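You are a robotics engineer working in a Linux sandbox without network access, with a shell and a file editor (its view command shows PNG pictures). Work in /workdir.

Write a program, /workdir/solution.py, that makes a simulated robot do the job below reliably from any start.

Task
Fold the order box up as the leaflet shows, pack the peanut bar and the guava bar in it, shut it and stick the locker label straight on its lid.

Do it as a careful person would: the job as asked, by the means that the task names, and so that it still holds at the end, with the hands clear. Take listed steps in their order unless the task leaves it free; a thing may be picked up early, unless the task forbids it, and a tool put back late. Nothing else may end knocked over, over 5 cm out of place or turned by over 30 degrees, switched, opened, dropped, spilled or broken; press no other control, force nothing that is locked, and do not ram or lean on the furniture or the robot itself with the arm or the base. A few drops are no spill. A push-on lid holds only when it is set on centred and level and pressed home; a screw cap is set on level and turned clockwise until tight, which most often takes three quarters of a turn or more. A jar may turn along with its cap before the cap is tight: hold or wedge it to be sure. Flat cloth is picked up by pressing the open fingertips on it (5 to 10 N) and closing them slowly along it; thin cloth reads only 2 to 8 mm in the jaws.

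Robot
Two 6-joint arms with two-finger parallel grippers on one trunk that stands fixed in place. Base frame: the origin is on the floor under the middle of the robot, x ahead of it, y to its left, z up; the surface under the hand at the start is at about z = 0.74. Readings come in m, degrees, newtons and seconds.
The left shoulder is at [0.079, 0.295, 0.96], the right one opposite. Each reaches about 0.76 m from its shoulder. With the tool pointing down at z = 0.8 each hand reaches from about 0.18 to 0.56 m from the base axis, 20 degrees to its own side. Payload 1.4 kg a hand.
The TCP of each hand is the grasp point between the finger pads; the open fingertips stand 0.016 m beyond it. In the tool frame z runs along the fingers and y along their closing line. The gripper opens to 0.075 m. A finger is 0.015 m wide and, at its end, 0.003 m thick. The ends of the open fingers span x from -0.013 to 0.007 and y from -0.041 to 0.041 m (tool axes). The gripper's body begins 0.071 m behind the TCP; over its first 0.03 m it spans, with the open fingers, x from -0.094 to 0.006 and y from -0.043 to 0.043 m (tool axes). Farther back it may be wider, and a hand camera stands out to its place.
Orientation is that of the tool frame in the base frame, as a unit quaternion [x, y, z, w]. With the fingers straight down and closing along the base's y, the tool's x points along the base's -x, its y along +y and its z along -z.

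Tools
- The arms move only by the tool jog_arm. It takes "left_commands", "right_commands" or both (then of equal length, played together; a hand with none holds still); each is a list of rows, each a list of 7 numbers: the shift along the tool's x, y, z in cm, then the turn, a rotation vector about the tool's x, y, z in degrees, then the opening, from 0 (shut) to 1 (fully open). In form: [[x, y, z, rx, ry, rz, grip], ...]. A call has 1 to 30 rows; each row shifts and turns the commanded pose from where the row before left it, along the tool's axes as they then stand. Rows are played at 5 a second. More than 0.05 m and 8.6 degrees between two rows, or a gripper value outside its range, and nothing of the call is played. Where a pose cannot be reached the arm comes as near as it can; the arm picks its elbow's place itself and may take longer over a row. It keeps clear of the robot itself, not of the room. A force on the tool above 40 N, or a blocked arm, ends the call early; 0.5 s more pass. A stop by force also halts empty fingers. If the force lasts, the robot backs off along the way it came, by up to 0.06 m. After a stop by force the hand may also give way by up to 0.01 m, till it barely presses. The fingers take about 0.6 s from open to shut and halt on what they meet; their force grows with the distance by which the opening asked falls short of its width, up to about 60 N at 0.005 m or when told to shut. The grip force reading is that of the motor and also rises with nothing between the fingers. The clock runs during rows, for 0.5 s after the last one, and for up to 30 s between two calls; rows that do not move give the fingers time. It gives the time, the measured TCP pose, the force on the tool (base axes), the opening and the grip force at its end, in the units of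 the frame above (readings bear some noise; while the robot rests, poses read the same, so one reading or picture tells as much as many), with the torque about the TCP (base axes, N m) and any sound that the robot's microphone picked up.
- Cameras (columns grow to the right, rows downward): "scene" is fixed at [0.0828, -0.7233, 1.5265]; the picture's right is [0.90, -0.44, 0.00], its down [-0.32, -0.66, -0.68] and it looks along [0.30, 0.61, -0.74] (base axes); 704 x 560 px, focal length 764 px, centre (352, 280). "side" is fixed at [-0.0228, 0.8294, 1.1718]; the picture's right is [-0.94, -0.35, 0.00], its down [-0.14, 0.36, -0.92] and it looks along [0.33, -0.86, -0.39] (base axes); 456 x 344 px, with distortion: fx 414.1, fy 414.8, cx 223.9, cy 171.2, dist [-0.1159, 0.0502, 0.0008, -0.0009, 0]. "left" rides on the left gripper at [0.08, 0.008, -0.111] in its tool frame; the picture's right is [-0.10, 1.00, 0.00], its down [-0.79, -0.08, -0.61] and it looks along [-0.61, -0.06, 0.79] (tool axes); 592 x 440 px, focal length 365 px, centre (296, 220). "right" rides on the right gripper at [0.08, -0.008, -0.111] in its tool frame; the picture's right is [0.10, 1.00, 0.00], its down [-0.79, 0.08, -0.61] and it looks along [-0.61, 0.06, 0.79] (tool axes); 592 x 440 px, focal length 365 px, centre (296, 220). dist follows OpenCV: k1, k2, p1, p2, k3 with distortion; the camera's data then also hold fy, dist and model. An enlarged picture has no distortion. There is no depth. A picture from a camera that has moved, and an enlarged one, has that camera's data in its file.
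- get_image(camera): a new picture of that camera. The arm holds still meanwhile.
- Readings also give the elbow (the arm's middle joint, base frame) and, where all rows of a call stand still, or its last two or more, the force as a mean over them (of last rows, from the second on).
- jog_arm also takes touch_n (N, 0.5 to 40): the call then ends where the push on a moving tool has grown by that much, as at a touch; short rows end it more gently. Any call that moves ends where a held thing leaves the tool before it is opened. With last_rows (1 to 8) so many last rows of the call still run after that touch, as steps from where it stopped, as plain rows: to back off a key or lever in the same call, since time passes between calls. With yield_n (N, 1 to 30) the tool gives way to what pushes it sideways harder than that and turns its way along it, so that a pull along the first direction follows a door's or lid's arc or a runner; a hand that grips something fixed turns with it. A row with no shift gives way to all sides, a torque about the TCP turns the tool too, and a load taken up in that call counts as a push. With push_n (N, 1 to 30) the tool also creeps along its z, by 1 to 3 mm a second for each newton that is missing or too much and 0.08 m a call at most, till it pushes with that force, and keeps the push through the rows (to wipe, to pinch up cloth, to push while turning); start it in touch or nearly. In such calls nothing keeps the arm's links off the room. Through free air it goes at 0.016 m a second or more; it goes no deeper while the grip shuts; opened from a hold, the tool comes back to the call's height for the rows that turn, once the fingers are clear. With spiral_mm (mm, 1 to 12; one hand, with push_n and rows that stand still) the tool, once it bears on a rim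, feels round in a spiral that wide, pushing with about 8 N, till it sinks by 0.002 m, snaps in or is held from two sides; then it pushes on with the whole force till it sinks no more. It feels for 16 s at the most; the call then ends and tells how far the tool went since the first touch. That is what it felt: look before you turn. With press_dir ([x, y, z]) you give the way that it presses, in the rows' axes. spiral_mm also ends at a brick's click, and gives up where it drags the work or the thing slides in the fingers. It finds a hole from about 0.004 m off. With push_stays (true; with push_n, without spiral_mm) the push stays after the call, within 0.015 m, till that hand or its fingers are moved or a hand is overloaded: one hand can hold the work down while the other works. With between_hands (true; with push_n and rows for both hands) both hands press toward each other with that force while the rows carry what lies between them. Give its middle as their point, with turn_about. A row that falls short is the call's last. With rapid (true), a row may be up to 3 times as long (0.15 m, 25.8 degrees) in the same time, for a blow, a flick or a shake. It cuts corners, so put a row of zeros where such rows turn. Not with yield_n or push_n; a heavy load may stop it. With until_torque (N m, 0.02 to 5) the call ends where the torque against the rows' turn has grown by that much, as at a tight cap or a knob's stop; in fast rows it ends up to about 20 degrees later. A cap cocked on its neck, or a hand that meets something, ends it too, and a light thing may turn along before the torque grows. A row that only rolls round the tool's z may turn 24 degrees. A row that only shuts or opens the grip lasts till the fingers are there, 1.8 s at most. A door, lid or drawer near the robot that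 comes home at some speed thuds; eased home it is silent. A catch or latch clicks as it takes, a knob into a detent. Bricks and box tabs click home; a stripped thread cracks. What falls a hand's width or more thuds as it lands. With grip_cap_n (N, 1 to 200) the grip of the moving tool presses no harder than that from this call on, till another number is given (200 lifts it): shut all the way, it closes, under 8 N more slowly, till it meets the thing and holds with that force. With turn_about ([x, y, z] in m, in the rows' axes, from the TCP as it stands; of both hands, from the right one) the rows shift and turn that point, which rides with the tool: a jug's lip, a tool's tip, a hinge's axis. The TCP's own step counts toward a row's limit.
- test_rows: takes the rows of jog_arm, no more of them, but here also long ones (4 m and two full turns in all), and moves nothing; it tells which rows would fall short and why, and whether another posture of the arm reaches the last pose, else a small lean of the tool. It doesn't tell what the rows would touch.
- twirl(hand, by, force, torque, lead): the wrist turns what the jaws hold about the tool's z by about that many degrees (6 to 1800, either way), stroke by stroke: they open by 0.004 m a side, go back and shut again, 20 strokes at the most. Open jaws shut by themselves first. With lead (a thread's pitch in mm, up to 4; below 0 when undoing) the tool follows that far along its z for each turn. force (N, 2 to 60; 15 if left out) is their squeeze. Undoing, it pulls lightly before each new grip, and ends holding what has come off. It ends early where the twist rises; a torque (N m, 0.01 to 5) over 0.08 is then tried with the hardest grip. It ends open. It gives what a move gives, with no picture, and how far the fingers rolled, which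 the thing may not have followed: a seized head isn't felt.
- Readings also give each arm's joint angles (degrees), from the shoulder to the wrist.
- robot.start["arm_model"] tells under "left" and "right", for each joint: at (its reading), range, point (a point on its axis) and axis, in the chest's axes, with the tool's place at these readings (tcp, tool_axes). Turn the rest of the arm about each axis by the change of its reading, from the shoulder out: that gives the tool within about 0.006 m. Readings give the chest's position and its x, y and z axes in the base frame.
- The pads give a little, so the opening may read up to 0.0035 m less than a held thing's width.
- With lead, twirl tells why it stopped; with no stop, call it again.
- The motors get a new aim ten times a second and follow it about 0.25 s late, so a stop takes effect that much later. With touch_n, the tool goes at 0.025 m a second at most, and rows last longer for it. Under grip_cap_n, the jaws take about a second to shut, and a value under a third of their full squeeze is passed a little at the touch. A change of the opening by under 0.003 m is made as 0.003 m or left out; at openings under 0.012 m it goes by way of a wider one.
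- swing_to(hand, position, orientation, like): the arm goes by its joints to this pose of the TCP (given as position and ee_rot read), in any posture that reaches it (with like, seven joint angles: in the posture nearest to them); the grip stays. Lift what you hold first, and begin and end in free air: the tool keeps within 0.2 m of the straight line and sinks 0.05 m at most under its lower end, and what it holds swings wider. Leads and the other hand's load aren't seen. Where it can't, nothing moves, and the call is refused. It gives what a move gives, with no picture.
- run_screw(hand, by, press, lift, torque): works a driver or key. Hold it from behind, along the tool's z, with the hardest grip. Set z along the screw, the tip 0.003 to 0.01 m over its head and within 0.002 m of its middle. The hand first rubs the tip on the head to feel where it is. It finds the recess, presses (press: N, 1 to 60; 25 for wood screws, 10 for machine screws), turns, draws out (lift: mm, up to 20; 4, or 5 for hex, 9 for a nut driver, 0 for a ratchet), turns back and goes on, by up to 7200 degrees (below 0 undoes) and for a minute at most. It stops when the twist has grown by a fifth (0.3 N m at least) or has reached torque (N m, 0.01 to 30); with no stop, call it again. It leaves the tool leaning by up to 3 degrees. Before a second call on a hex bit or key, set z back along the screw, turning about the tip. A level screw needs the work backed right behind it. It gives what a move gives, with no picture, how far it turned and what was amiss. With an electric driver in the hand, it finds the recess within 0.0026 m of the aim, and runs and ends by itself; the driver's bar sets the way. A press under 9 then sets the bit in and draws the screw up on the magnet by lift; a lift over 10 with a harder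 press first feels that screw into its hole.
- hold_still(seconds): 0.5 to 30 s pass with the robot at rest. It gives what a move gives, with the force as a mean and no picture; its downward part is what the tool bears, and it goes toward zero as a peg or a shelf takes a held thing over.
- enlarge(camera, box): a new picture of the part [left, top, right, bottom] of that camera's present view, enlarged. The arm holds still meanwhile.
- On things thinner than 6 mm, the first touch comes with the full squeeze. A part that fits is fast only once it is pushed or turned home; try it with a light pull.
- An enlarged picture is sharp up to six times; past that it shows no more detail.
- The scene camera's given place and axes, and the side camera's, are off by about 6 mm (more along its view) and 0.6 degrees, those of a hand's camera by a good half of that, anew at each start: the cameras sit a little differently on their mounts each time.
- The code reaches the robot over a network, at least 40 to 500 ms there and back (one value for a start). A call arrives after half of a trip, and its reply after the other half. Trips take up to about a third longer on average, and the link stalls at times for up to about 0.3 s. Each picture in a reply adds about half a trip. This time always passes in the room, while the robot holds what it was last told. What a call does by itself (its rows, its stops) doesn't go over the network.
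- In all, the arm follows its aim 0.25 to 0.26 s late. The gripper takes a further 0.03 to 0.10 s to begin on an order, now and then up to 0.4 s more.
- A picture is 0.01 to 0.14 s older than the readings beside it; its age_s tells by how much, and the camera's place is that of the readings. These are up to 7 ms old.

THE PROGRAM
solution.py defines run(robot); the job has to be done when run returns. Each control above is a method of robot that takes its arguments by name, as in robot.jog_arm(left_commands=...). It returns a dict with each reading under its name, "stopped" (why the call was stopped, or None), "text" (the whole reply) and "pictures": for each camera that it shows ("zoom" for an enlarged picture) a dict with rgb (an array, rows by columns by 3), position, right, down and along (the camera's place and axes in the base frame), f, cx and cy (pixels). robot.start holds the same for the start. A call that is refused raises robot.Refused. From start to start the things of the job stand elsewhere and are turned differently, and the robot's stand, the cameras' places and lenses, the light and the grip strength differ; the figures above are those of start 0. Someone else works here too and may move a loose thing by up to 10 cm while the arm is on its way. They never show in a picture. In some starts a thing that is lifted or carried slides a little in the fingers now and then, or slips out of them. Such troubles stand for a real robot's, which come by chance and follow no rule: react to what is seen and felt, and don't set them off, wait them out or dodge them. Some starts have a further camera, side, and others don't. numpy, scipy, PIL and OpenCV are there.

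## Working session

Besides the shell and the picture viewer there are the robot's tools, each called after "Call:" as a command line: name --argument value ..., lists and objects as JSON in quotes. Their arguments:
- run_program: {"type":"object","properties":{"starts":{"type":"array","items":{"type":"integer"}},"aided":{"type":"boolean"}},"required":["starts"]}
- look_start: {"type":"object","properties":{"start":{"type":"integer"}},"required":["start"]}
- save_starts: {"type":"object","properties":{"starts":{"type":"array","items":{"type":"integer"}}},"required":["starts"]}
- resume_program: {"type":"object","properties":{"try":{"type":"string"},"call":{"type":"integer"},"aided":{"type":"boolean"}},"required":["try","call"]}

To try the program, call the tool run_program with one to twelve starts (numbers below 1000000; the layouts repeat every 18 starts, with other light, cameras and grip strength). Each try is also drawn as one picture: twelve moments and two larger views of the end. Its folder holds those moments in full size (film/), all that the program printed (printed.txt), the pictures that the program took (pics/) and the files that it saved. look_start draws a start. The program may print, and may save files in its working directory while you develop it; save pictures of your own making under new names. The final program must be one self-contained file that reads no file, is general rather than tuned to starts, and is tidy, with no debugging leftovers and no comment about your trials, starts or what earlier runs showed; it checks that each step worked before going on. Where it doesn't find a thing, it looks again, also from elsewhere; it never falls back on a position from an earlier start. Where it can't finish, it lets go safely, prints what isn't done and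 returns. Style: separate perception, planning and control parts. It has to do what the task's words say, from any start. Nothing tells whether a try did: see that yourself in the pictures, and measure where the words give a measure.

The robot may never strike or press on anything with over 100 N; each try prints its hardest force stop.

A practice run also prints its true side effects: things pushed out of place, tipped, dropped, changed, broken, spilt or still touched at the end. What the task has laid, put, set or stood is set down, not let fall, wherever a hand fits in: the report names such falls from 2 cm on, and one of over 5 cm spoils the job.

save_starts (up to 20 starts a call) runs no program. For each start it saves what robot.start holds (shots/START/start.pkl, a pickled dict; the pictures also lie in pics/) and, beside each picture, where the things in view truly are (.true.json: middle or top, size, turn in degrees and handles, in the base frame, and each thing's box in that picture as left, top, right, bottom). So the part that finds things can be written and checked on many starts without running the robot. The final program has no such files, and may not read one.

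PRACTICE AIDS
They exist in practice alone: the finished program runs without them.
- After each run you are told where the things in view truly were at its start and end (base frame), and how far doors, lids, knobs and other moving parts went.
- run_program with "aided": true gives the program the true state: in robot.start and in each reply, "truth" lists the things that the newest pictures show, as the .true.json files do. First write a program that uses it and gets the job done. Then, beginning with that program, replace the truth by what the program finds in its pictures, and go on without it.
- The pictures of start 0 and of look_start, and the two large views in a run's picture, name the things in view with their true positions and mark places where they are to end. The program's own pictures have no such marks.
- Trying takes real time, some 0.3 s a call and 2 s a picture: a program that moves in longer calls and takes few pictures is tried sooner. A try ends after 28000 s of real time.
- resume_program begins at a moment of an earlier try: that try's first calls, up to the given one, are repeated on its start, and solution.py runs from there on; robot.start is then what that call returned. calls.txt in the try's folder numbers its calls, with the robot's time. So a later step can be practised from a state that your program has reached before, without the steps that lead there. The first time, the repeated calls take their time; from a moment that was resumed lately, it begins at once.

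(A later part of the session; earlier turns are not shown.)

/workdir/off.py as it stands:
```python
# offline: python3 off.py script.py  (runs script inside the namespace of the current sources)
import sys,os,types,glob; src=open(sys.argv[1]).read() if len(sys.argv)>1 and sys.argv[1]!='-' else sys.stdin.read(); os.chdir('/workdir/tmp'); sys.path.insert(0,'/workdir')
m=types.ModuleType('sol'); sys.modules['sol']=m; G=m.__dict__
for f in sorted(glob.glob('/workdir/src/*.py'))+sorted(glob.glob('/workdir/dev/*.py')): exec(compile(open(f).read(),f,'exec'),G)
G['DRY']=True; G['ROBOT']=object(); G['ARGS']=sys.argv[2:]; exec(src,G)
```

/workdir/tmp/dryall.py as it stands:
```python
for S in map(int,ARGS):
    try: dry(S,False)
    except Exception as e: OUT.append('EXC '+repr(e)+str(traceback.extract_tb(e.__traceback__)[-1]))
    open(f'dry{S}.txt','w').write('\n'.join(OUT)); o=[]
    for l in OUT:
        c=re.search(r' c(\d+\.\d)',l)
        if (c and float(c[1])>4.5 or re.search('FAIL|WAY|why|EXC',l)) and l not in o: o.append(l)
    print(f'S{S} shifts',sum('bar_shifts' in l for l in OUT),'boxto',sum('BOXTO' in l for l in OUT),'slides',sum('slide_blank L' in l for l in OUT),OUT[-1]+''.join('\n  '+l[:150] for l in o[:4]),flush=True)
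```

```bash
cd /workdir && wc -l src/* && cat src/h_job.py
```

```text
   213 src/a_geom.py
    88 src/b_model.py
    77 src/c0_world.py
   252 src/c2_vision.py
   150 src/c3_things.py
    72 src/c4_armmodel.py
   276 src/d_plan.py
    16 src/f0_poses.py
   381 src/f1_moves.py
   224 src/f2_moves.py
   127 src/f3_places.py
   208 src/g0_body.py
   151 src/g1_hands.py
   203 src/g2_eyes.py
   456 src/h_job.py
  2894 total
# ==============================================================================================
# THE JOB
# ==============================================================================================

ON_BACK_WALL = partial(press_holds, spots=[(100, v, 1.5) for v in (-75, -40, 40, 75)])
ON_BOTTOM = partial(press_holds, spots=[(25, v, 1.5, 90) for v in (-100, -50, 50, 100)])
ON_SIDE_PANELS = partial(press_holds, spots=[(10, v, 1.5, 0) for v in (-200, -185, 185, 200)], force=22.0)
ON_SIDES = partial(press_holds, spots=[(10, -190, 1.5, 0), (10, 190, 1.5, 0), *((0, v, 1.5, 90) for v in (-100, -60, 60, 100))])
ON_RIM = partial(press_holds, spots=[(-21, v, 59.6, 0) for v in (-89, 89)], force=14.0, aside=0.035, above=0.018)

FRONT = ["front", "left front ear", "right front ear"]
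BITTEN = FRONT + ["bottom"]
WALLS = {"front": (front_wall_folds, FRONT), "back": (back_wall_folds, ["tuck", "lid", "back"])}
EARS = ["left back ear", "left front ear", "right back ear", "right front ear"]
LABEL_BALLS = chain_of_balls((-25, 0, 15, 18), (25, 0, 15, 18), 3)
ACROSS = dict(zip(BARS, (-32, 32)))  # mm from the tray's middle to where each bar is laid
BAR_GRIPS = dict(zip(BARS, ((8.0, 0.005), (FULL_GRIP, 0.0024))))  # the firmer bar is held by force, the softer one by width
TRAY = dict.fromkeys(["front", "back", *side_panels("left"), *side_panels("right")], 90.0)
SHUT = {"lid": 91.0, "tuck": 90.0}
TUCKED = 63  # the angle of the lid from which on its tuck flap stays inside the front wall
TRIES = 4
WORTH_MOVING = 1.3  # the saving in a move's cost for which the box is set elsewhere first


def expect(condition, otherwise):
    if not condition:
        raise Failure(otherwise)


class Job:
    def __init__(self, robot):
        self.world = World()
        self.hands = Hands(Body(robot), self.world)
        self.eyes, self.planner = Eyes(self.hands), self.hands.planner
        self.surveyed = self.labelled = False
        self.label_taken = None  # by which hand, and the pose of its strip there

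    def stages(self):
        """What is to be done, how it is done, and how to tell that it is. With each setback, a fold may lack a little more."""
        def bent(name, least, most=180, leeway=1):
            return lambda: least - leeway * len(self.planner.setbacks) <= self.world.angles[name] <= most

        return [("finding the things", self.find_things, lambda: self.surveyed),
                ("breaking the creases", self.break_creases, bent("front", 18)),
                ("front wall", partial(self.raise_wall, "front"), bent("front", 85, 100)),
                ("back wall", partial(self.raise_wall, "back"), bent("back", 85, 100)),
                *((ear, partial(self.fold_ear, ear), bent(ear, least, leeway=3)) for least in (70, 82) for ear in EARS),
                *((side + " side wall", partial(self.roll_side, side), partial(self.is_latched, side)) for side in SIDES),
                *(("packing the " + bar, partial(self.pack, bar), partial(self.is_packed, bar)) for bar in BARS),
                ("tuck flap", self.fold_tuck, bent("tuck", 60, leeway=4)),
                *((side + " wing", partial(self.fold_wing, side), bent(side + " wing", 86)) for side in SIDES),
                ("shutting the lid", self.shut_lid, bent("lid", 79)),
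                ("laying the label", self.lay_label, self.is_label_laid),
                ("pressing the label on", self.press_label, lambda: self.labelled)]

    def is_latched(self, side):
        return side + " inner" in self.world.fast

    def is_packed(self, name):
        return name not in self.world.bars

    def is_label_laid(self):
        return self.label_taken and not self.hands.carrying and self.eyes.label_on(lid_middle(self.world)) is not None

    def attempt(self, what, act, is_done):
        """Works at a stage until it is done; after a try that fails, the hands are freed and the box is seen afresh."""
        self.planner.setbacks = []
        for tries_left in reversed(range(TRIES)):
            try:
                if tries_left < TRIES - 1:
                    self.planner.setbacks.append(self.hands.last_way)
                    self.hands.free()
                    if self.surveyed:
                        self.eyes.look(reach=15)
                if not is_done():
                    act()
                return expect(is_done(), "it didn't hold")
            except Failure:
                if not tries_left:
                    raise

    def prepare(self, ways, touched, holds=None):
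        """Chooses among the ways to make a move on the box and those to hold it meanwhile, takes the hold
        and brings the other hand to its start. Gives the move for the box as it is seen from there."""
        world, hands = self.world, self.hands

        def approached(move):
            hands.approach(move)
            self.eyes.look([*self.eyes.fixed, move.side])
            return apart(world.box, planned) < 0.01 and replace(move, steps=moved(move.steps, world.box @ inv(planned)))

        for _ in range(TRIES):
            planned = world.box
            if holds:
                move, hold = self.planner.best_with_hold(ways(world), touched, hands.with_present(holds(world)))
            else:
                move, hold = self.planner.best(ways(world), touched), None
            if not hands.has_hold(hold):
                hands.let_go()
                hold = hold and approached(hold)
                if hold:
                    hands.take_hold(hold)
                if (holds and not hold) or "bottom" in world.worked:
                    continue
            move = approached(move)
            if move:
                return move
            hands.let_go()
        raise Failure("the box doesn't stay where it is")

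    def make(self, ways, touched, holds=None):
        move = self.prepare(ways, touched, holds)
        self.hands.lead(move.side, move.steps)
        self.stand_back()

    def stand_back(self, reach=8):
        """Takes both hands away, so that all cameras see the box, and looks at it."""
        self.hands.let_go()
        self.hands.park(*sorted(SIDES, key=lambda side: side != self.hands.last_way[0]))
        self.eyes.look(reach=reach)

    def take_box_to(self, goal):
        """Takes the box to the goal by its front wall or else by its flat side panels, unless it is about there."""
        world, (distance, angle), ways = self.world, gap(self.world.box, goal), partial(box_returns, goal=goal)
        if distance < 0.01 and angle < 4:
            return
        if self.planner.least_cost(ways(world), FRONT) < 4 + 3 * len(self.planner.setbacks):
            return self.make(ways, FRONT)
        course = blank_course(world, goal)
        if all(world.angles[side + " outer"] < 3 and self.planner.least_cost(slides(world, course, side), ()) < 4 for side in SIDES):
            self.slide_blank(course)
            self.stand_back(20)

    def set_box_for(self, ways, touched, holds=None, worth=WORTH_MOVING):
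        """Takes the box to where a move is made with more ease, if there is such a place."""
        cost = partial(cost_at, self.planner, moves=ways(self.world), touched=touched)
        least, goal = cost(self.world.box, holds=holds) - worth, self.world.box
        places = [(cost(box), box) for box in box_places(self.world) if least > 0]
        for unheld, box in sorted(places, key=lambda entry: entry[0]):
            if unheld < least:
                least, goal = min((least, goal), (cost(box, holds=holds), box), key=lambda entry: entry[0])
        self.take_box_to(goal)

    def work(self, ways, touched, holds=None, worth=WORTH_MOVING):
        self.set_box_for(ways, touched, holds, worth)
        self.make(ways, touched, holds)

    def find_things(self):
        self.hands.park(*SIDES)
        self.eyes.find_blank()
        self.eyes.survey()
        self.eyes.measure_arms()
        self.eyes.survey()
        self.surveyed = True

    def first_place_cost(self, box):
        world = copy(self.world)
        world.box, world.bars = box, {}
        planner, ways = Planner(world, self.hands.arms), first_folds(world, work_place(world))
        planner.setbacks = self.planner.setbacks
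        if planner.least_cost(ways, BITTEN) >= TOO_CRAMPED:
            return np.inf
        return planner.least_cost(ways, BITTEN, ON_BACK_WALL(world)) + first_place_costs(world, [box])[0]

    def place_blank(self):
        """Moves the bars out of the way and slides the flat blank to where its first fold can be made."""
        world = self.world
        places = ((self.first_place_cost(box), box) for box in first_places(world))
        places = list(islice((entry for entry in places if entry[0] < np.inf), 12))
        expect(places, "there is no room for the first fold")
        least, goal = min(places, key=lambda entry: entry[0])
        for strokes in range(14):
            course = blank_course(world, goal)
            is_placed = self.first_place_cost(world.box) < least + 1.5 + 0.3 * strokes
            points = needed_room(world, [world.box] if is_placed else course)
            in_the_way = [name for name in BARS if bar_room(world.bars[name], points) < 0.008]
            awkward = [name for name in BARS if strokes < 3 and not self.can_pack(name, world.bars[name])]
            if not (self.shift_bar(in_the_way + awkward, points) or self.shift_bar(in_the_way, points, anywhere=True)):
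                if is_placed:
                    return
                self.slide_blank(course[:4])
            self.eyes.look(reach=20)
        raise Failure("the flat box doesn't slide into place")

    def slide_blank(self, course):
        world, hands = self.world, self.hands
        left = self.planner.best(slides(world, course, "left"), ())
        right = self.planner.best_beside(slides(world, course, "right"), (), left)
        for move in (left, right):
            hands.travel(move.side, move.steps[0].tip, 0.0)
        if self.eyes.look(list(self.eyes.fixed)) < 0.008:
            hands.body.follow(left=left.steps, right=right.steps)
            world.box = course[-1]

    def break_creases(self):
        world, hands = self.world, self.hands
        self.place_blank()
        goal = work_place(world)
        move = self.prepare(partial(first_folds, goal=goal), BITTEN, ON_BACK_WALL)
        bite, fold, carry = sections(move)
        hands.lead(move.side, bite)
        self.eyes.look()
        expect(world.angles["bottom"] > 2, "the finger slipped off the front edge")
        hands.lead(move.side, fold)
        hands.let_go()
        hands.make_way(move)
        self.eyes.look()
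        expect(world.angles["bottom"] > 20, "the front wall isn't in the fingers")
        hands.lead(move.side, carry)
        self.stand_back(15)

    def raise_wall(self, name):
        """Bends a wall so far over that it springs back to upright."""
        world, hands, (ways, touched) = self.world, self.hands, WALLS[name]
        ways, holds = partial(ways, goal=EARS_LANDED), ON_BOTTOM if name == "front" else ON_SIDE_PANELS
        self.set_box_for(ways, touched, holds)
        move = self.prepare(ways, touched, holds)
        (bending, release), planned, force = sections(move), world.box, 8.0

        def press(force, lead=0.0):
            return wall_press(world, name, moved(bending, world.box @ inv(planned))[-1], force, lead)

        hands.lead(move.side, bending)
        lack = UPRIGHT / KEPT - EARS_LANDED
        while force < 27 and lack > 2 and apart(world.box, planned) < 0.01:
            hands.lead(move.side, [press(force, min(3.0, 0.6 * lack))])
            self.eyes.look()
            before, lack = lack, UPRIGHT / KEPT - world.angles[name]
            force += np.clip((lack - 2) / 2.2, 0.0, 2.8) + 1.2 * (before - lack < 1)
        hands.lead(move.side, [replace(press(force / 2), dwell=SETTING)] + moved(release, world.box @ inv(planned)))
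        self.stand_back()

    def fold_ear(self, name):
        self.work(partial(ear_folds, name=name, goal=158 if "back" in name else 150), [name], ON_SIDES)

    def straighten_walls(self, holds):
        for name, (ways, touched) in WALLS.items():
            for goal in (92, 96):
                if self.world.angles[name] < UPRIGHT - 2.5:
                    self.work(partial(ways, goal=goal), touched, holds, 3 * WORTH_MOVING)

    def latch(self, ways, panels, holds):
        """Gets a rolled side wall between the fingers in the best of these ways, and strokes it down until it clicks."""
        self.set_box_for(ways, panels, holds, 3 * WORTH_MOVING)
        move = self.prepare(ways, panels, holds)
        taking, leaving = sections(move)
        self.hands.lead(move.side, taking)
        for squeeze in (6.5, 10.0, 8.0):
            self.hands.lead(move.side, stroke_down(leaving[0].tip, squeeze))
            if "click" in self.hands.body.heard:
                break
        self.hands.lead(move.side, leaving)
        self.stand_back()
        expect(self.world.angles[panels[0]] >= 80, "the side wall sprang back")

    def roll_side(self, side):
        world, body, other, panels = self.world, self.hands.body, OTHER[side], side_panels(side)
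        if self.is_latched(other):
            holds = partial(side_holds, side=other)
        else:
            holds = partial(press_holds, spots=[(u, SIGN[other] * 93, 1.5, 90) for u in (0, 12, 25)])
        if world.angles[panels[0]] < 8:
            self.work(partial(side_lifts, side=side), panels[:3], holds)
            expect(world.angles[panels[0]] >= 8, "the finger slipped off the side panel's edge")
        if world.angles[panels[0]] < 80:
            self.set_box_for(partial(side_rolls, side=side), panels, holds)
            if not self.is_latched(other):
                self.straighten_walls(holds)
            self.latch(partial(side_rolls, side=side), panels, holds)
        elif "click" not in body.heard:
            self.latch(partial(side_pinches, side=side), panels, holds)
        self.make(partial(top_presses, side=side), panels)
        expect("click" in body.heard, "the tabs didn't click into their slots")
        world.angles.update(dict.fromkeys(panels, 90.0))
        world.fast, body.heard = world.fast | set(panels), ""

    def reach_for(self, name, place, ways, touched):
        """Brings a hand to the start of the best way to take a thing. Gives that move for the
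        thing as it is seen from there, and the thing's pose."""
        for _ in range(TRIES):
            planned, move = place, self.planner.best(ways(place), touched)
            self.hands.approach(move)
            place = self.eyes.locate(name, planned, [move.side])
            if apart(place, planned, 0.04) < 0.012:
                taking, rest = sections(move)
                return replace(move, steps=moved(taking, place @ inv(planned)) + rest), place
        raise Failure("the %s doesn't stay where it is" % name)

    def carry_bar(self, name, ways, into_box=False):
        """Takes a bar to where the best of the ways leads, and tells the pose that it should then have."""
        world, hands = self.world, self.hands
        move, world.bars[name] = self.reach_for(name, world.bars[name], ways, [name])
        (taking, laying), side, arm = sections(move), move.side, hands.arms[move.side]
        hands.lead(side, taking[:-1])
        hands.body.close_gently(side, BAR[1], *BAR_GRIPS[name])
        hands.lead(side, taking[-1:])
        expect(arm.grip > 0.5 and arm.opening < BAR[1] + 0.006, "the %s isn't in the fingers" % name)
        world.carried, planned, held = name, world.box, inv(taking[-2].tip) @ world.bars[name]
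        load = np.column_stack([apply(held, BAR_BALLS[:, :3]), BAR_BALLS[:, 3]])
        try:
            hands.travel(side, laying[0].tip, load=load)
            if into_box:
                self.eyes.look()
                laying = moved(laying, world.box @ inv(planned))
        except Failure:
            hands.travel(side, taking[-1].tip, load=load)
            hands.lead(side, [Step(taking[-2].tip, pace=0.004)])
            raise
        finally:
            world.carried = None
        expect(arm.grip > 0.5, "the %s slipped out of the fingers" % name)
        hands.lead(side, laying)
        return next(step.tip for step in laying if step.squeeze) @ held

    def shift_bar(self, names, points, anywhere=False):
        """Lays one of these bars clear of the points, where it can be packed from or else anywhere. Tells whether one could be."""
        for name in names:
            rests = (rest for rest in bar_rests(self.world, name, points) if anywhere or self.can_pack(name, rest[1], 3.5))
            ways = partial(bar_shifts, goals=list(islice(rests, 8)))
            if self.planner.least_cost(ways(self.world.bars[name]), [name]) < TOO_CRAMPED:
                laid = self.carry_bar(name, ways)
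                self.hands.park(*SIDES)
                self.world.bars[name] = self.eyes.locate(name, laid)
                return True
        return False

    def can_pack(self, name, bar, limit=5.0):
        """Whether a hand can take a bar from this pose into the tray at its work place, when its turn comes."""
        world = copy(self.world)
        world.angles, world.bars = TRAY, {later: world.bars[later] for later in BARS[BARS.index(name) + 1:]}
        world.box = work_place(world)
        return Planner(world, self.hands.arms).least_cost(bar_packs(world, bar, ACROSS[name]), ()) < limit

    def pack(self, name):
        world = self.world
        self.take_box_to(work_place(world))
        world.bars.update({bar: self.eyes.locate(bar, place) for bar, place in world.bars.items()})
        footprint = around(world.corners(), 0.04) * [1, 1, 0] + TABLE * Z
        for _ in range(2):
            if not self.can_pack(name, world.bars[name]) and not self.shift_bar([name], footprint):
                self.shift_bar(reversed(world.bars), footprint, anywhere=True)
        self.carry_bar(name, partial(bar_packs, world, across=ACROSS[name]), into_box=True)
        expect(self.eyes.is_in_box(name), "the %s isn't seen in the box" % name)
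        del world.bars[name]

    def fold_tuck(self):
        self.work(partial(tuck_folds, goal=120), ["tuck"], ON_RIM if self.world.angles["lid"] > 8 else None)

    def fold_wing(self, side):
        self.work(partial(wing_folds, side=side, goal=161), [side + " wing"], partial(front_holds, side=OTHER[side]))

    def label_cost(self, yaw):
        """How hard it would be to get the label onto the shut box if that were turned so."""
        world = copy(self.world)
        world.box, world.angles = slid(work_place(world), (0, 0, yaw)), {**world.angles, **SHUT}
        return Planner(world, self.hands.arms).least_cost(label_takes(world, world.label), ["feeder", "lid"]) + (yaw / 40) ** 2

    def shut_lid(self):
        world, hands = self.world, self.hands
        if world.angles["lid"] > TUCKED:
            return self.make(lid_presses, ["tuck", "lid"])
        self.take_box_to(slid(work_place(world), (0, 0, min((0, 15, 30, 45, -15, -30), key=self.label_cost))))
        move = self.prepare(lid_shuts, ["tuck", "lid"], ON_RIM if world.angles["lid"] > 20 else None)
        (wedging, tucking, pressing), planned = sections(move), world.box

        def lead(steps):
            hands.lead(move.side, moved(steps, world.box @ inv(planned)))

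        lead(wedging)
        if hands.holding:
            lead([replace(wedging[-1], push=-Z, tracked=False)])
            hands.let_go()
            hands.make_way(move)
        self.eyes.look(reach=15)
        expect(world.angles["tuck"] > 119 - 10 * len(self.planner.setbacks), "the tuck flap isn't bent far enough")
        for steps in (tucking, tucking[-1:], tucking[-1:]):
            if world.angles["lid"] < TUCKED + 3:
                lead(steps)
                self.eyes.look(reach=15)
        expect(world.angles["lid"] > TUCKED, "the lid doesn't come down")
        lead(pressing)
        self.stand_back(12)

    def take_label(self):
        move, self.world.label = self.reach_for("label", self.world.label, partial(label_takes, self.world), ["feeder", "lid"])
        self.hands.lead(move.side, sections(move)[0])
        self.label_taken = move.side, inv(label_grip(*move.note)) @ HANGING_STRIP

    def bring_label(self, side, held):
        """Takes the label, whose strip is expected to have this pose in the hand, over the lid. Gives the move that lays it."""
        world, hands = self.world, self.hands
        hands.carrying = side
        for _ in range(3):
            laying = label_laying(world, side, held)
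            hands.make_way(laying)
            hands.travel(side, laying.steps[0].tip, 0.0, LABEL_BALLS)
            tip = hands.arms[side].tip
            seen = self.eyes.held_strip(tip @ held, laying)
            if seen is None and self.eyes.label_on(world.label) is not None:
                self.label_taken = hands.carrying = None
            expect(seen is not None, "the label isn't seen in the fingers")
            held, turn = inv(tip) @ seen, gap(seen, tip @ held)[1]
            if turn < 7:
                break
        self.eyes.look()
        hands.make_way(laying)
        return label_laying(world, side, held)

    def lay_label(self):
        world, hands = self.world, self.hands
        world.angles, world.fast = {**world.angles, **SHUT}, set(NAMES)
        if not self.label_taken:
            self.take_label()
        laying = self.bring_label(*self.label_taken)
        hold = self.planner.best_beside(label_holds(world, OTHER[laying.side]), ["lid"], laying, 0.08)
        down, out = sections(laying)
        hands.lead(laying.side, down)
        hands.carrying = None
        hands.travel(hold.side, hold.steps[0].tip, 0.0)
        hands.take_hold(hold)
        hands.lead(laying.side, out)
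        hands.make_way(hold)
        hands.let_go()
        hands.park(hold.side, laying.side)
        self.eyes.look()

    def press_label(self):
        self.make(label_presses, ["lid"])
        lid = lid_middle(self.world)
        label = self.eyes.label_on(lid)
        self.hands.park(*SIDES)
        expect(label is not None and apart(label, lid) < 0.015, "the label isn't seen straight on the lid")
        self.labelled = True

    def give_up(self):
        """Sets down what is carried and takes the hands off the work."""
        if self.hands.carrying:
            with suppress(Failure):
                self.hands.travel(self.hands.carrying, sections(label_laying(self.world, *self.label_taken))[0][-1].tip)
        self.hands.carrying = None
        self.hands.free()


def run(robot):
    job = Job(robot)
    stages = job.stages()
    try:
        while stages:
            job.attempt(*stages[0])
            stages.pop(0)
    except (Failure, robot.Refused) as failure:
        print("Stopped at '%s': %s. Not done: %s." % (stages[0][0], failure, ", ".join(stage[0] for stage in stages)))
        try:
            job.give_up()
        except (Failure, robot.Refused) as failure:
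            print("The hands aren't clear: %s." % failure)
```

```bash
cd /workdir && sed -n 290,381p src/f1_moves.py; cat tr.sh bd.sh build.sh dryall.sh
```

```text
        finger = OuterFinger(hinge, 121.8, 0.0, flip, slant)
        steps = finger.bite(11, 5.0)
        steps += [finger.step(hinge.point(0, 121.8 + beyond, 0, above), 25, 55, push=push, pace=0.004)
                  for beyond, above, push in ((10, 6, 0 * Z), (8, -2, -2 * Z), (-10, -2, -Z - 5 * hinge.outward), (-14, 5, -1 * hinge.outward))]
        steps += [finger.under(a, 30, 22, 55, e) for a, e in ((25, 1), (45, 1), (65, 1), (45, 0.5), (25, 0))]
        steps += [finger.under(25, 30, 22, 55, 0, clear=30)]
        moves.append(Move(side, steps + [replace(steps[-1], tip=shifted(steps[-1].tip, 0.03 * Z))], (slant / 10) ** 2, (flip, slant)))
    return moves


def side_rolls(world, side):
    """Ways to stand an outer wall up with shut fingers and to roll its inner wall over with one of
    them, while the other comes down behind the outer wall; at last they pinch the two together.
    A wall that has sprung back curled is stood up between the open fingers."""
    outer, top, inner = (side + part for part in (" outer", " top", " inner"))
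    hinge, moves = Hinge(world, outer), []
    for flip, ahead, along, first_tilt in product((1, -1), (0, 12, 24), (-10, 0), (45, 34)):
        def facing(tilt):
            return astride(hinge, 90 - tilt, flip, -SIGN[side] * ahead)

        def rising(angle, clear=0.0):
            away = -hinge.ray(angle + 90)
            tip = pose(facing(np.interp(angle, [15, 90], [first_tilt, 20])), hinge.point(SIGN[side] * along, 104, angle))
            tip = against(world.frames(**{outer: angle})[inner], inner, tip, unit(away + hinge.outward))[0]
            return Step(shifted(tip, clear * hinge.outward), 0.0, hinge.resistance(angle, 110) * (not clear), {outer: angle}, 0.012)

        def cradling(angle, effort=1.0):
            R = facing(105 - angle)
            tip = pose(R, hinge.point(SIGN[side] * along, 46, angle, -2) + 0.019 * flip * R[:, 1])
            return Step(tip, 0.038, effort * hinge.resistance(angle, 55), {outer: angle})

        def rolling(over, down, radius, backing, inward=0.0, **more):
            state = {outer: 90.0, top: over, inner: down}
            frame, R = world.frames(**state)[inner], facing(np.interp(over + down, [0, 100, 160], [20, 18, 0]))
            pad = apply(frame, [along * MM, SIGN[side] * (158.1 + radius) * MM, -CARD / 2])
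            pad = pad + 0.003 * max(cos(over + down), 0) * hinge.outward
            opening = max(0.0, backing * MM - (pad - hinge.pivot) @ hinge.outward) / abs(R[:, 1] @ hinge.outward)
            push = hinge.moment / (radius * MM) * frame[:3, 2]
            if inward:
                push = push * Z - inward * hinge.outward
            return Step(shifted(standing(R, pad), -flip * R[:, 1] * opening / 2), opening, push, state, 0.005, **more)

        def closing(height, opening, press):
            point = hinge.point(SIGN[side] * along, 2 - opening / 2, 0, height)
            return Step(standing(facing(0), point), opening * MM, -press * Z - 1.5 * hinge.outward,
                        {outer: 90.0, top: 82.0, inner: 108.0 - opening}, 0.005)

        start = max(world.angles[outer], 14)
        if world.angles[top] + world.angles[inner] < 60:
            first = rising(start, 0.025)
            steps = [Step(shifted(first.tip, 0.03 * Z)), first] + [rising(angle) for angle in span(start, 92, 20)]
            steps += [rolling(20, 10, 36, -10), rolling(50, 10, 30, 10), rolling(85, 15, 26, 20)]
        else:
            first = cradling(start - 8, 0.0)
            steps = [replace(first, tip=drawn_back(first.tip, 0.04)), first] + [cradling(angle) for angle in span(start, 90, 15)]
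        steps += [rolling(90, 30, 25, 2, 3, dwell=8.0), closing(25, 38, 4), closing(1.5, 38, 4), closing(1.5, 28, 1),
                  closing(1.5, 18, 0), replace(closing(3, 10, 0), check=True), *off_the_wall(closing(1.5, 10, 0).tip)]
        moves.append(Move(side, steps, (ahead / 40) ** 2 + (45 - first_tilt) / 15, (flip, ahead, along, first_tilt)))
    return moves


def off_the_wall(low):
    return [Step(low, 0.03, squeeze=FULL_GRIP), Step(shifted(low, 0.07 * Z), 0.03)]


def stroke_down(low, squeeze):
    """The steps of fingers that pinch a rolled wall lightly and slide down it to this pose, which draws its tabs into their slots."""
    high = shifted(low, 0.018 * Z)
    return [Step(high, 0.016), Step(high, squeeze=squeeze), Step(high, push=-squeeze * Z),
            Step(low, push=-(10 + 1.3 * squeeze) * Z, pace=0.003), Step(low, 0.01)]


def side_pinches(world, side):
    """Ways to take a wall between the fingers again that is rolled in while its tabs still stand on the bottom."""
    hinge, moves = Hinge(world, side + " outer"), []
    for flip, ahead, along in product((1, -1), (0, 12, 24), (-10, 0)):
        low = standing(astride(hinge, 90, flip, -SIGN[side] * ahead), hinge.point(SIGN[side] * along, -3, 0, 1.5))
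        steps = [off_the_wall(low)[-1], Step(shifted(low, 0.018 * Z), 0.03, exact=True, check=True), *off_the_wall(low)]
        moves.append(Move(side, steps, (ahead / 40) ** 2, (flip, ahead, along)))
    return moves


def top_presses(world, side):
    """Ways to press on a side wall's top, so that its tabs go all the way into their slots."""
    moves = []
    for back in (10, 18):
        R = world.box[:3, :3] @ hand(-90 * SIGN[side], (-back, 0))
        tip = standing(R, apply(world.box, [-0.012, SIGN[side] * 0.087, 0.0596]))
        above, home = Step(shifted(tip, 0.025 * Z)), dict.fromkeys(side_panels(side), 90.0)
        steps = [above, Step(shifted(tip, 0.006 * Z), exact=True), Step(tip, pace=0.003), Step(tip, 0.0, -16 * Z, home, dwell=1.0)]
        moves.append(Move(side, steps + [Step(tip), above], back / 20, back))
    return moves
./bd.sh "TRIES=3; TRACE={4:'lbe back',5:'lfe front',12:'lo lt li',13:'ro rt ri',16:'tuck lid',17:'lw lid',18:'rw lid',19:'lid tuck'}; $1"
#!/bin/bash
# dev build: bd.sh "OVERRIDE=True; RESUME=[('085_4',3,5),...]" [extra.py]   (run, from stage, stop stage)
cd /workdir; echo "$1" > tmp/cfg.py; ./build.sh src/*.py dev/*.py tmp/cfg.py $2
python3 - <<P
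exec(open('tmp/cfg.py').read())
for r in globals().get('RESUME',[]):
    d='runs/'+r[0].replace('_','_start'); print(d[5:],r[1],[l.split()[0] for l in open(d+'/log.txt') if f'== {r[1]} ' in l])
P
#!/bin/bash
# usage: build.sh file1 file2 ...  -> solution.py
cd /workdir; for f in "$@"; do cat $f; echo; echo; done > solution.py; python3 -m py_compile solution.py
cd /workdir; export MALLOC_MMAP_THRESHOLD_=1000000000 MALLOC_TRIM_THRESHOLD_=1000000000 OMP_NUM_THREADS=1 OPENBLAS_NUM_THREADS=1; (python3 off.py tmp/dryall.py ${1:-0 1 2 3 4 5 6 7 8} > tmp/d1.txt &  python3 off.py tmp/dryall.py ${2:-9 10 11 12 13 14 15 16 17} > tmp/d2.txt; wait); cat tmp/d1.txt tmp/d2.txt
```

```bash
cd /workdir && time ./dryall.sh "4 16" "1 8" 2>&1 | tail -30
```

```text
S4 shifts 1 boxto 2 slides 1 t=1073 calls 397
S16 shifts 2 boxto 2 slides 2 t=1115 calls 409
S1 shifts 2 boxto 6 slides 2 t=1161 calls 437
   # back_wall_folds L (-60, 15) c4.9 lw:5@2 | hold R (10, -200, 1.5, 0) c0.3 
S8 shifts 1 boxto 1 slides 1 t=1064 calls 387
   # back_wall_folds R (90, 0) c5.3 leaflet:9@2 | hold L (10, 200, 1.5, 0) c0.2 
real	1m59.432s
user	3m41.287s
sys	0m0.177s
```

```bash
cd /workdir && ls dev && cat dev/d_tests.py && ./tr.sh "NOSIDE=lambda k:k%2==0"
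```

```text
a_util.py
b_harness.py
c_replay.py
d_tests.py
NOSIDE=None; SABOTAGE=None
def start_key(): return int(round(ROBOT.start['left_position'][0]*1e4)) if not hasattr(V,'key') else V.key
@patch(Eyes,'__init__')
def _(old,s,h):
    old(s,h); V.key=start_key()
    if NOSIDE and NOSIDE(V.key): s.fixed.pop('side',None); log('NOSIDE')
@patch(Hands,'lead')
def _(old,s,side,steps):
    if SABOTAGE and V.stage==19 and SABOTAGE(V.key) and not s.planner.setbacks and any(x.dwell>5 for x in steps): raise Failure('SABOTAGE')
    return old(s,side,steps)
```

Call:
run_program --starts '[150,154,155,156,157,158,159,161,162,163,164,170]' --aided true

```text
start 150: the program ran to its end; ended at 1428 s after 841 calls; force stops 2, the hardest at 42 N; side effects: none; picture: runs/119_start150/film.png
truly, at the start (base frame, m): order box middle [0.383, 0.064, 0.741], turned -81.0 degrees; peanut bar middle [0.291, 0.34, 0.748], turned -121.0 degrees; order box inside top [0.386, 0.065, 0.743], turned -81.0 degrees; guava bar middle [0.489, 0.389, 0.748], turned 20.0 degrees; locker label middle [0.399, -0.27, 0.815], turned -128.0 degrees; order box left inner wall middle [0.355, 0.249, 0.741], turned to 0.0 degrees (shut 90.0, open 0.0); order box left wall top middle [0.359, 0.217, 0.741], turned to 0.0 degrees (shut 90.0, open 0.0); order box right front ear middle [0.317, -0.062, 0.741], turned to -0.0 degrees (shut 90.0, open 0.0); order box left outer wall middle [0.364, 0.185, 0.741], turned to -0.0 degrees (shut 90.0, open 0.0); order box front wall middle [0.298, 0.051, 0.741], turned to 0.0 degrees (shut 90.0, open 0.0); order box left back ear middle [0.449, 0.19, 0.741], turned to 0.0 degrees (shut 90.0, open 0.0); order box left front ear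 middle [0.282, 0.165, 0.741], turned to -0.0 degrees (shut 90.0, open 0.0); order box right outer wall middle [0.401, -0.057, 0.741], turned to -0.0 degrees (shut 90.0, open 0.0); order box right wall top middle [0.406, -0.089, 0.741], turned to 0.0 degrees (shut 90.0, open 0.0); order box right inner wall middle [0.411, -0.121, 0.741], turned to 0.0 degrees (shut 90.0, open 0.0); order box left lid wing middle [0.535, 0.192, 0.741], turned to 0.0 degrees (shut 90.0, open 0.0)
truly, at the end (base frame, m): order box middle [0.393, 0.087, 0.741], turned -91.0 degrees; peanut bar middle [0.391, 0.056, 0.751], turned -91.0 degrees; order box inside top [0.397, 0.087, 0.743], turned -91.0 degrees; guava bar middle [0.394, 0.12, 0.751], turned 88.0 degrees; locker label middle [0.391, 0.087, 0.799], turned -89.0 degrees; label feeder middle [0.446, -0.307, 0.777], turned -128.0 degrees; order box left wall top middle [0.394, 0.177, 0.8], turned to 89.8 degrees (shut 90.0, open 0.0); order box left front ear middle [0.363, 0.177, 0.769], turned to 89.5 degrees (shut 90.0, open 0.0); order box left outer wall middle [0.395, 0.18, 0.771], turned to 89.5 degrees (shut 90.0, open 0.0); order box left lid wing middle [0.395, 0.167, 0.776], turned to 94.3 degrees (shut 90.0, open 0.0); order box left inner wall middle [0.394, 0.173, 0.771], turned to 89.4 degrees (shut 90.0, open 0.0); order box left back ear middle [0.426, 0.176, 0.769], turned to 89.5 degrees (shut 90.0, open 0.0); order box front wall middle [0.336, 0.088, 0.77], turned to 89.3 degrees (shut 90.0, open 0.0); order box tuck flap middle [0.339, 0.088, 0.769], turned to 88.2 degrees (shut 90.0, open 0.0); order box right wall top middle [0.391, -0.003, 0.8], turned to 89.5 degrees (shut 90.0, open 0.0); order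 box lid middle [0.393, 0.087, 0.797], turned to 91.3 degrees (shut 90.0, open 0.0)
truly, parts that move: order box left inner wall turns from 90 (shut) to 0 (open) degrees: 0 at the start, 0 to 100.5 on the way, 89.4 at the end; order box left wall top turns from 90 (shut) to 0 (open) degrees: 0 at the start, -0.2 to 93.9 on the way, 89.8 at the end; order box right front ear turns from 90 (shut) to 0 (open) degrees: -0 at the start, -35.5 to 153.7 on the way, 89.5 at the end; order box left outer wall turns from 90 (shut) to 0 (open) degrees: -0 at the start, -0 to 90.5 on the way, 89.5 at the end; order box front wall turns from 90 (shut) to 0 (open) degrees: 0 at the start, 0 to 148.5 on the way, 89.3 at the end; order box left back ear turns from 90 (shut) to 0 (open) degrees: 0 at the start, -27.8 to 154.1 on the way, 89.5 at the end; order box left front ear turns from 90 (shut) to 0 (open) degrees: -0 at the start, -35.5 to 156.6 on the way, 89.5 at the end; order box right outer wall turns from 90 (shut) to 0 (open) degrees: -0 at the start, -0 to 90.4 on the way, 89.5 at the end

start 154: the program ran to its end; ended at 1463 s after 855 calls; force stops 0; side effects: none; picture: runs/119_start154/film.png
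truly, at the start (base frame, m): order box middle [0.33, 0.119, 0.741], turned -85.0 degrees; peanut bar middle [0.372, 0.364, 0.748], turned -136.0 degrees; order box inside top [0.334, 0.12, 0.743], turned -85.0 degrees; guava bar middle [0.349, 0.477, 0.748], turned -62.0 degrees; locker label middle [0.383, -0.28, 0.815], turned -60.0 degrees; order box right front ear middle [0.255, -0.002, 0.742], turned to 0.0 degrees (shut 90.0, open 0.0); order box right outer wall middle [0.34, -0.003, 0.742], turned to 0.0 degrees (shut 90.0, open 0.0); order box right wall top middle [0.343, -0.035, 0.742], turned to 0.0 degrees (shut 90.0, open 0.0); order box right inner wall middle [0.345, -0.067, 0.742], turned to 0.0 degrees (shut 90.0, open 0.0); order box front wall middle [0.245, 0.112, 0.742], turned to 0.0 degrees (shut 90.0, open 0.0); order box left inner wall middle [0.314, 0.305, 0.742], turned to 0.0 degrees (shut 90.0, open 0.0); order box left wall top middle [0.316, 0.274, 0.742], turned to 0.0 degrees (shut 90.0, open 0.0); order box right back ear middle [0.423, 0.012, 0.741], turned to 0.0 degrees (shut 90.0, open 0.0); order box left outer wall middle [0.319, 0.241, 0.742], turned to -0.0 degrees (shut 90.0, open 0.0); order box left back ear middle [0.404, 0.241, 0.742], turned to 0.0 degrees (shut 90.0, open 0.0); order box back wall middle [0.415, 0.127, 0.741], turned to 0.0 degrees (shut 90.0, open 0.0)
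truly, at the end (base frame, m): order box middle [0.381, 0.105, 0.741], turned -60.0 degrees; peanut bar middle [0.398, 0.077, 0.751], turned -60.0 degrees; order box inside top [0.384, 0.107, 0.743], turned -60.0 degrees; guava bar middle [0.365, 0.135, 0.751], turned -60.0 degrees; locker label middle [0.381, 0.106, 0.799], turned -60.0 degrees; label feeder middle [0.435, -0.249, 0.777], turned -60.0 degrees; order box left wall top middle [0.335, 0.183, 0.8], turned to 88.2 degrees (shut 90.0, open 0.0); order box left back ear middle [0.362, 0.198, 0.769], turned to 89.5 degrees (shut 90.0, open 0.0); order box left outer wall middle [0.334, 0.186, 0.771], turned to 89.5 degrees (shut 90.0, open 0.0); order box left lid wing middle [0.341, 0.174, 0.776], turned to 95.9 degrees (shut 90.0, open 0.0); order box left inner wall middle [0.337, 0.179, 0.771], turned to 91.1 degrees (shut 90.0, open 0.0); order box left front ear middle [0.308, 0.167, 0.77], turned to 89.5 degrees (shut 90.0, open 0.0); order box back wall middle [0.429, 0.133, 0.771], turned to 91.2 degrees (shut 90.0, open 0.0); order box lid middle [0.381, 0.105, 0.797], turned to 91.2 degrees (shut 90.0, open 0.0); order box right front ear middle [0.399, 0.011, 0.77], turned to 89.5 degrees (shut 90.0, open 0.0); order box tuck flap middle [0.334, 0.078, 0.769], turned to 88.4 degrees (shut 90.0, open 0.0)
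truly, parts that move: order box right front ear turns from 90 (shut) to 0 (open) degrees: 0 at the start, -29.4 to 148.9 on the way, 89.5 at the end; order box right outer wall turns from 90 (shut) to 0 (open) degrees: 0 at the start, 0 to 90.5 on the way, 89.5 at the end; order box right wall top turns from 90 (shut) to 0 (open) degrees: 0 at the start, 0 to 95.6 on the way, 89.2 at the end; order box right inner wall turns from 90 (shut) to 0 (open) degrees: 0 at the start, 0 to 109.8 on the way, 90.1 at the end; order box front wall turns from 90 (shut) to 0 (open) degrees: 0 at the start, 0 to 147.3 on the way, 89.2 at the end; order box left inner wall turns from 90 (shut) to 0 (open) degrees: 0 at the start, -0.1 to 108.6 on the way, 91.1 at the end; order box left wall top turns from 90 (shut) to 0 (open) degrees: 0 at the start, -0.2 to 98.5 on the way, 88.2 at the end; order box right back ear turns from 90 (shut) to 0 (open) degrees: 0 at the start, -27.1 to 157.4 on the way, 89.5 at the end

start 155: the program ran to its end; ended at 1663 s after 848 calls; force stops 1, the hardest at 40 N; side effects: none; picture: runs/119_start155/film.png
truly, at the start (base frame, m): order box middle [0.448, 0.087, 0.741], turned -124.0 degrees; peanut bar middle [0.548, 0.399, 0.748], turned 54.0 degrees; order box inside top [0.452, 0.085, 0.743], turned -124.0 degrees; guava bar middle [0.569, 0.546, 0.748], turned -37.0 degrees; locker label middle [0.376, -0.263, 0.815], turned -78.0 degrees; order box right front ear middle [0.314, 0.039, 0.741], turned to -0.0 degrees (shut 90.0, open 0.0); order box right inner wall middle [0.344, -0.068, 0.741], turned to 0.0 degrees (shut 90.0, open 0.0); order box right wall top middle [0.362, -0.041, 0.741],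 turned to 0.0 degrees (shut 90.0, open 0.0); order box right outer wall middle [0.38, -0.014, 0.741], turned to -0.0 degrees (shut 90.0, open 0.0); order box left front ear middle [0.442, 0.23, 0.741], turned to -0.0 degrees (shut 90.0, open 0.0); order box front wall middle [0.377, 0.135, 0.741], turned to 0.0 degrees (shut 90.0, open 0.0); order box right back ear middle [0.454, -0.055, 0.741], turned to 0.0 degrees (shut 90.0, open 0.0); order box left outer wall middle [0.516, 0.189, 0.741], turned to -0.0 degrees (shut 90.0, open 0.0); order box left wall top middle [0.534, 0.216, 0.741], turned to 0.0 degrees (shut 90.0, open 0.0); order box left inner wall middle [0.552, 0.243, 0.741], turned to 0.0 degrees (shut 90.0, open 0.0); order box back wall middle [0.519, 0.04, 0.741], turned to -0.0 degrees (shut 90.0, open 0.0)
truly, at the end (base frame, m): order box middle [0.391, 0.097, 0.741], turned -60.0 degrees; peanut bar middle [0.408, 0.071, 0.751], turned 122.0 degrees; order box inside top [0.395, 0.099, 0.743], turned -60.0 degrees; guava bar middle [0.373, 0.127, 0.751], turned -60.0 degrees; locker label middle [0.393, 0.096, 0.799], turned -60.0 degrees; order box left wall top middle [0.346, 0.175, 0.8], turned to 87.4 degrees (shut 90.0, open 0.0); order box left back ear middle [0.372, 0.191, 0.769], turned to 89.5 degrees (shut 90.0, open 0.0); order box left outer wall middle [0.344, 0.178, 0.771], turned to 89.5 degrees (shut 90.0, open 0.0); order box left inner wall middle [0.347, 0.172, 0.771], turned to 91.9 degrees (shut 90.0, open 0.0); order box left lid wing middle [0.351, 0.166, 0.776], turned to 96.8 degrees (shut 90.0, open 0.0); order box left front ear middle [0.318, 0.159, 0.769], turned to 89.5 degrees (shut 90.0, open 0.0); label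 feeder middle [0.435, -0.251, 0.777], turned -78.0 degrees; order box lid middle [0.391, 0.097, 0.797], turned to 91.2 degrees (shut 90.0, open 0.0); order box back wall middle [0.439, 0.125, 0.771], turned to 91.2 degrees (shut 90.0, open 0.0); order box tuck flap middle [0.345, 0.07, 0.769], turned to 88.3 degrees (shut 90.0, open 0.0); order box front wall middle [0.342, 0.068, 0.77], turned to 89.3 degrees (shut 90.0, open 0.0)
truly, parts that move: order box right front ear turns from 90 (shut) to 0 (open) degrees: -0 at the start, -34.5 to 150.3 on the way, 89.5 at the end; order box right inner wall turns from 90 (shut) to 0 (open) degrees: 0 at the start, 0 to 109.4 on the way, 89.5 at the end; order box right wall top turns from 90 (shut) to 0 (open) degrees: 0 at the start, 0 to 98.9 on the way, 89.8 at the end; order box right outer wall turns from 90 (shut) to 0 (open) degrees: -0 at the start, -0 to 90.5 on the way, 89.5 at the end; order box left front ear turns from 90 (shut) to 0 (open) degrees: -0 at the start, -34.5 to 158.5 on the way, 89.5 at the end; order box front wall turns from 90 (shut) to 0 (open) degrees: 0 at the start, 0 to 148.1 on the way, 89.3 at the end; order box right back ear turns from 90 (shut) to 0 (open) degrees: 0 at the start, -30.2 to 153.7 on the way, 89.5 at the end; order box left outer wall turns from 90 (shut) to 0 (open) degrees: -0 at the start, -0 to 90.4 on the way, 89.5 at the end

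start 156: the program ran to its end; ended at 237 s after 152 calls; force stops 0; side effects: ob box back is still touched; picture: runs/119_start156/film.png
truly, at the start (base frame, m): order box middle [0.401, 0.138, 0.741], turned -79.0 degrees; peanut bar middle [0.453, 0.428, 0.748], turned 72.0 degrees; order box inside top [0.405, 0.139, 0.743], turned -79.0 degrees; guava bar middle [0.572, 0.396, 0.748], turned 25.0 degrees; locker label middle [0.559, -0.233, 0.815], turned -71.0 degrees; order box right front ear middle [0.341, 0.009, 0.741], turned to -0.0 degrees (shut 90.0, open 0.0); order box front wall middle [0.318, 0.121, 0.741], turned to 0.0 degrees (shut 90.0, open 0.0); order box right outer wall middle [0.425, 0.018, 0.741], turned to -0.0 degrees (shut 90.0, open 0.0); order box right wall top middle [0.432, -0.014, 0.741], turned to 0.0 degrees (shut 90.0, open 0.0); order box right inner wall middle [0.438, -0.045, 0.741], turned to 0.0 degrees (shut 90.0, open 0.0); order box left front ear middle [0.296, 0.234, 0.741], turned to -0.0 degrees (shut 90.0, open 0.0); order box right back ear middle [0.506, 0.042, 0.741], turned to 0.0 degrees (shut 90.0, open 0.0); order box back wall middle [0.485, 0.155, 0.741], turned to -0.0 degrees (shut 90.0, open 0.0); order box left outer wall middle [0.377, 0.258, 0.741], turned to -0.0 degrees (shut 90.0, open 0.0); order box left wall top middle [0.371, 0.29, 0.741], turned to 0.0 degrees (shut 90.0, open 0.0); order box left inner wall middle [0.364, 0.321, 0.741], turned to 0.0 degrees (shut 90.0, open 0.0)
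truly, at the end (base frame, m): order box middle [0.441, 0.072, 0.742], turned -96.0 degrees; peanut bar middle [0.453, 0.428, 0.748], turned 72.0 degrees; order box inside top [0.445, 0.072, 0.744], turned -96.0 degrees; guava bar middle [0.572, 0.396, 0.748], turned 25.0 degrees; locker label middle [0.559, -0.233, 0.815], turned -71.0 degrees; order box right back ear middle [0.512, -0.051, 0.742], turned to 0.7 degrees (shut 90.0, open 0.0); order box right lid wing middle [0.599, -0.049, 0.743], turned to 0.6 degrees (shut 90.0, open 0.0); order box front wall middle [0.356, 0.081, 0.743], turned to 1.0 degrees (shut 90.0, open 0.0); order box right front ear middle [0.345, -0.033, 0.743], turned to 0.0 degrees (shut 90.0, open 0.0); order box back wall middle [0.526, 0.063, 0.741], turned to 0.5 degrees (shut 90.0, open 0.0); order box lid middle [0.609, 0.054, 0.742], turned to 1.1 degrees (shut 90.0, open 0.0); order box right outer wall middle [0.428, -0.05, 0.742], turned to 0.1 degrees (shut 90.0, open 0.0); order box right wall top middle [0.424, -0.082, 0.742], turned to -0.1 degrees (shut 90.0, open 0.0); order box right inner wall middle [0.421, -0.113, 0.742], turned to -0.0 degrees (shut 90.0, open 0.0); order box tuck flap middle [0.689, 0.045, 0.744], turned to 0.0 degrees (shut 90.0, open 0.0); order box left front ear middle [0.37, 0.195, 0.743], turned to -0.0 degrees (shut 90.0, open 0.0)
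truly, parts that move: order box right front ear turns from 90 (shut) to 0 (open) degrees: -0 at the start, -0 to -0 on the way, 0 at the end; order box front wall turns from 90 (shut) to 0 (open) degrees: 0 at the start, 0 to 2.9 on the way, 1 at the end; order box right outer wall turns from 90 (shut) to 0 (open) degrees: -0 at the start, -0 to 0.1 on the way, 0.1 at the end; order box right wall top turns from 90 (shut) to 0 (open) degrees: 0 at the start, -0.1 to 0 on the way, -0.1 at the end; order box right inner wall turns from 90 (shut) to 0 (open) degrees: 0 at the start, 0 to 0 on the way, -0 at the end; order box left front ear turns from 90 (shut) to 0 (open) degrees: -0 at the start, -0 to -0 on the way, -0 at the end; order box right back ear turns from 90 (shut) to 0 (open) degrees: 0 at the start, 0 to 0.7 on the way, 0.7 at the end; order box back wall turns from 90 (shut) to 0 (open) degrees: -0 at the start, -0 to 9.6 on the way, 0.5 at the end

start 157: the program ran to its end; ended at 226 s after 127 calls; force stops 0; side effects: ob guava broken; picture: runs/119_start157/film.png
truly, at the start (base frame, m): order box middle [0.394, -0.121, 0.741], turned -113.0 degrees; peanut bar middle [0.315, 0.206, 0.748], turned -56.0 degrees; order box inside top [0.398, -0.123, 0.743], turned -113.0 degrees; guava bar middle [0.545, 0.093, 0.748], turned -110.0 degrees; locker label middle [0.522, -0.417, 0.815], turned -103.0 degrees; order box right outer wall middle [0.346, -0.234, 0.741], turned to -0.0 degrees (shut 90.0, open 0.0); order box left front ear middle [0.361, 0.017, 0.741], turned to -0.0 degrees (shut 90.0, open 0.0); order box right wall top middle [0.334, -0.264, 0.741], turned to 0.0 degrees (shut 90.0, open 0.0);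 order box right front ear middle [0.272, -0.194, 0.741], turned to -0.0 degrees (shut 90.0, open 0.0); order box right inner wall middle [0.321, -0.293, 0.741], turned to 0.0 degrees (shut 90.0, open 0.0); order box right back ear middle [0.427, -0.26, 0.741], turned to 0.0 degrees (shut 90.0, open 0.0); order box front wall middle [0.316, -0.088, 0.741], turned to 0.0 degrees (shut 90.0, open 0.0); order box left outer wall middle [0.442, -0.009, 0.741], turned to -0.0 degrees (shut 90.0, open 0.0); order box left wall top middle [0.454, 0.021, 0.741], turned to 0.0 degrees (shut 90.0, open 0.0); order box back wall middle [0.473, -0.155, 0.741], turned to -0.0 degrees (shut 90.0, open 0.0); order box left inner wall middle [0.467, 0.051, 0.741], turned to 0.0 degrees (shut 90.0, open 0.0)
truly, at the end (base frame, m): order box middle [0.394, -0.121, 0.741], turned -113.0 degrees; peanut bar middle [0.4, 0.366, 0.748], turned -89.0 degrees; order box inside top [0.398, -0.123, 0.743], turned -113.0 degrees; guava bar middle [0.544, 0.097, 0.748], turned -109.0 degrees; locker label middle [0.522, -0.417, 0.815], turned -103.0 degrees; order box left inner wall middle [0.467, 0.051, 0.741], turned to 0.0 degrees (shut 90.0, open 0.0); order box left wall top middle [0.454, 0.021, 0.741], turned to 0.0 degrees (shut 90.0, open 0.0); order box left outer wall middle [0.442, -0.009, 0.741], turned to -0.0 degrees (shut 90.0, open 0.0); order box left back ear middle [0.516, -0.048, 0.741], turned to 0.0 degrees (shut 90.0, open 0.0); order box left lid wing middle [0.591, -0.093, 0.741], turned to 0.0 degrees (shut 90.0, open 0.0); order box left front ear middle [0.361, 0.017, 0.741], turned to -0.0 degrees (shut 90.0, open 0.0); order box right outer wall middle [0.346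, -0.234, 0.741], turned to -0.0 degrees (shut 90.0, open 0.0); order box right wall top middle [0.334, -0.264, 0.741], turned to 0.0 degrees (shut 90.0, open 0.0); order box right back ear middle [0.427, -0.26, 0.741], turned to 0.0 degrees (shut 90.0, open 0.0); order box right inner wall middle [0.321, -0.293, 0.741], turned to 0.0 degrees (shut 90.0, open 0.0); order box right front ear middle [0.272, -0.194, 0.741], turned to -0.0 degrees (shut 90.0, open 0.0)
truly, parts that move: order box right outer wall turns from 90 (shut) to 0 (open) degrees: -0 at the start, -0 to -0 on the way, -0 at the end; order box left front ear turns from 90 (shut) to 0 (open) degrees: -0 at the start, -0 to -0 on the way, -0 at the end; order box right wall top turns from 90 (shut) to 0 (open) degrees: 0 at the start, 0 to 0 on the way, 0 at the end; order box right front ear turns from 90 (shut) to 0 (open) degrees: -0 at the start, -0 to -0 on the way, -0 at the end; order box right inner wall turns from 90 (shut) to 0 (open) degrees: 0 at the start, 0 to 0 on the way, 0 at the end; order box right back ear turns from 90 (shut) to 0 (open) degrees: 0 at the start, 0 to 0 on the way, 0 at the end; order box front wall turns from 90 (shut) to 0 (open) degrees: 0 at the start, 0 to 0 on the way, 0 at the end; order box left outer wall turns from 90 (shut) to 0 (open) degrees: -0 at the start, -0 to -0 on the way, -0 at the end

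start 158: the program ran to its end; ended at 1456 s after 877 calls; force stops 1, the hardest at 51 N; side effects: none; picture: runs/119_start158/film.png
truly, at the start (base frame, m): order box middle [0.407, 0.168, 0.741], turned -121.0 degrees; peanut bar middle [0.453, 0.456, 0.748], turned 148.0 degrees; order box inside top [0.41, 0.166, 0.743], turned -121.0 degrees; guava bar middle [0.662, 0.25, 0.748], turned 70.0 degrees; locker label middle [0.542, -0.297, 0.815], turned -110.0 degrees; order box front wall middle [0.334, 0.212, 0.741], turned to 0.0 degrees (shut 90.0, open 0.0); order box right inner wall middle [0.311, 0.008, 0.741], turned to 0.0 degrees (shut 90.0, open 0.0); order box right wall top middle [0.327, 0.036, 0.741], turned to 0.0 degrees (shut 90.0, open 0.0); order box left front ear middle [0.394, 0.31, 0.741], turned to -0.0 degrees (shut 90.0, open 0.0); order box right outer wall middle [0.344, 0.063, 0.741], turned to -0.0 degrees (shut 90.0, open 0.0); order box right front ear middle [0.276, 0.113, 0.741], turned to -0.0 degrees (shut 90.0, open 0.0); order box left outer wall middle [0.47, 0.273, 0.741], turned to -0.0 degrees (shut 90.0, open 0.0); order box right back ear middle [0.42, 0.027, 0.741], turned to 0.0 degrees (shut 90.0, open 0.0); order box left wall top middle [0.487, 0.301, 0.741], turned to 0.0 degrees (shut 90.0, open 0.0); order box back wall middle [0.48, 0.124, 0.741], turned to -0.0 degrees (shut 90.0, open 0.0); order box left inner wall middle [0.503, 0.328, 0.741], turned to 0.0 degrees (shut 90.0, open 0.0)
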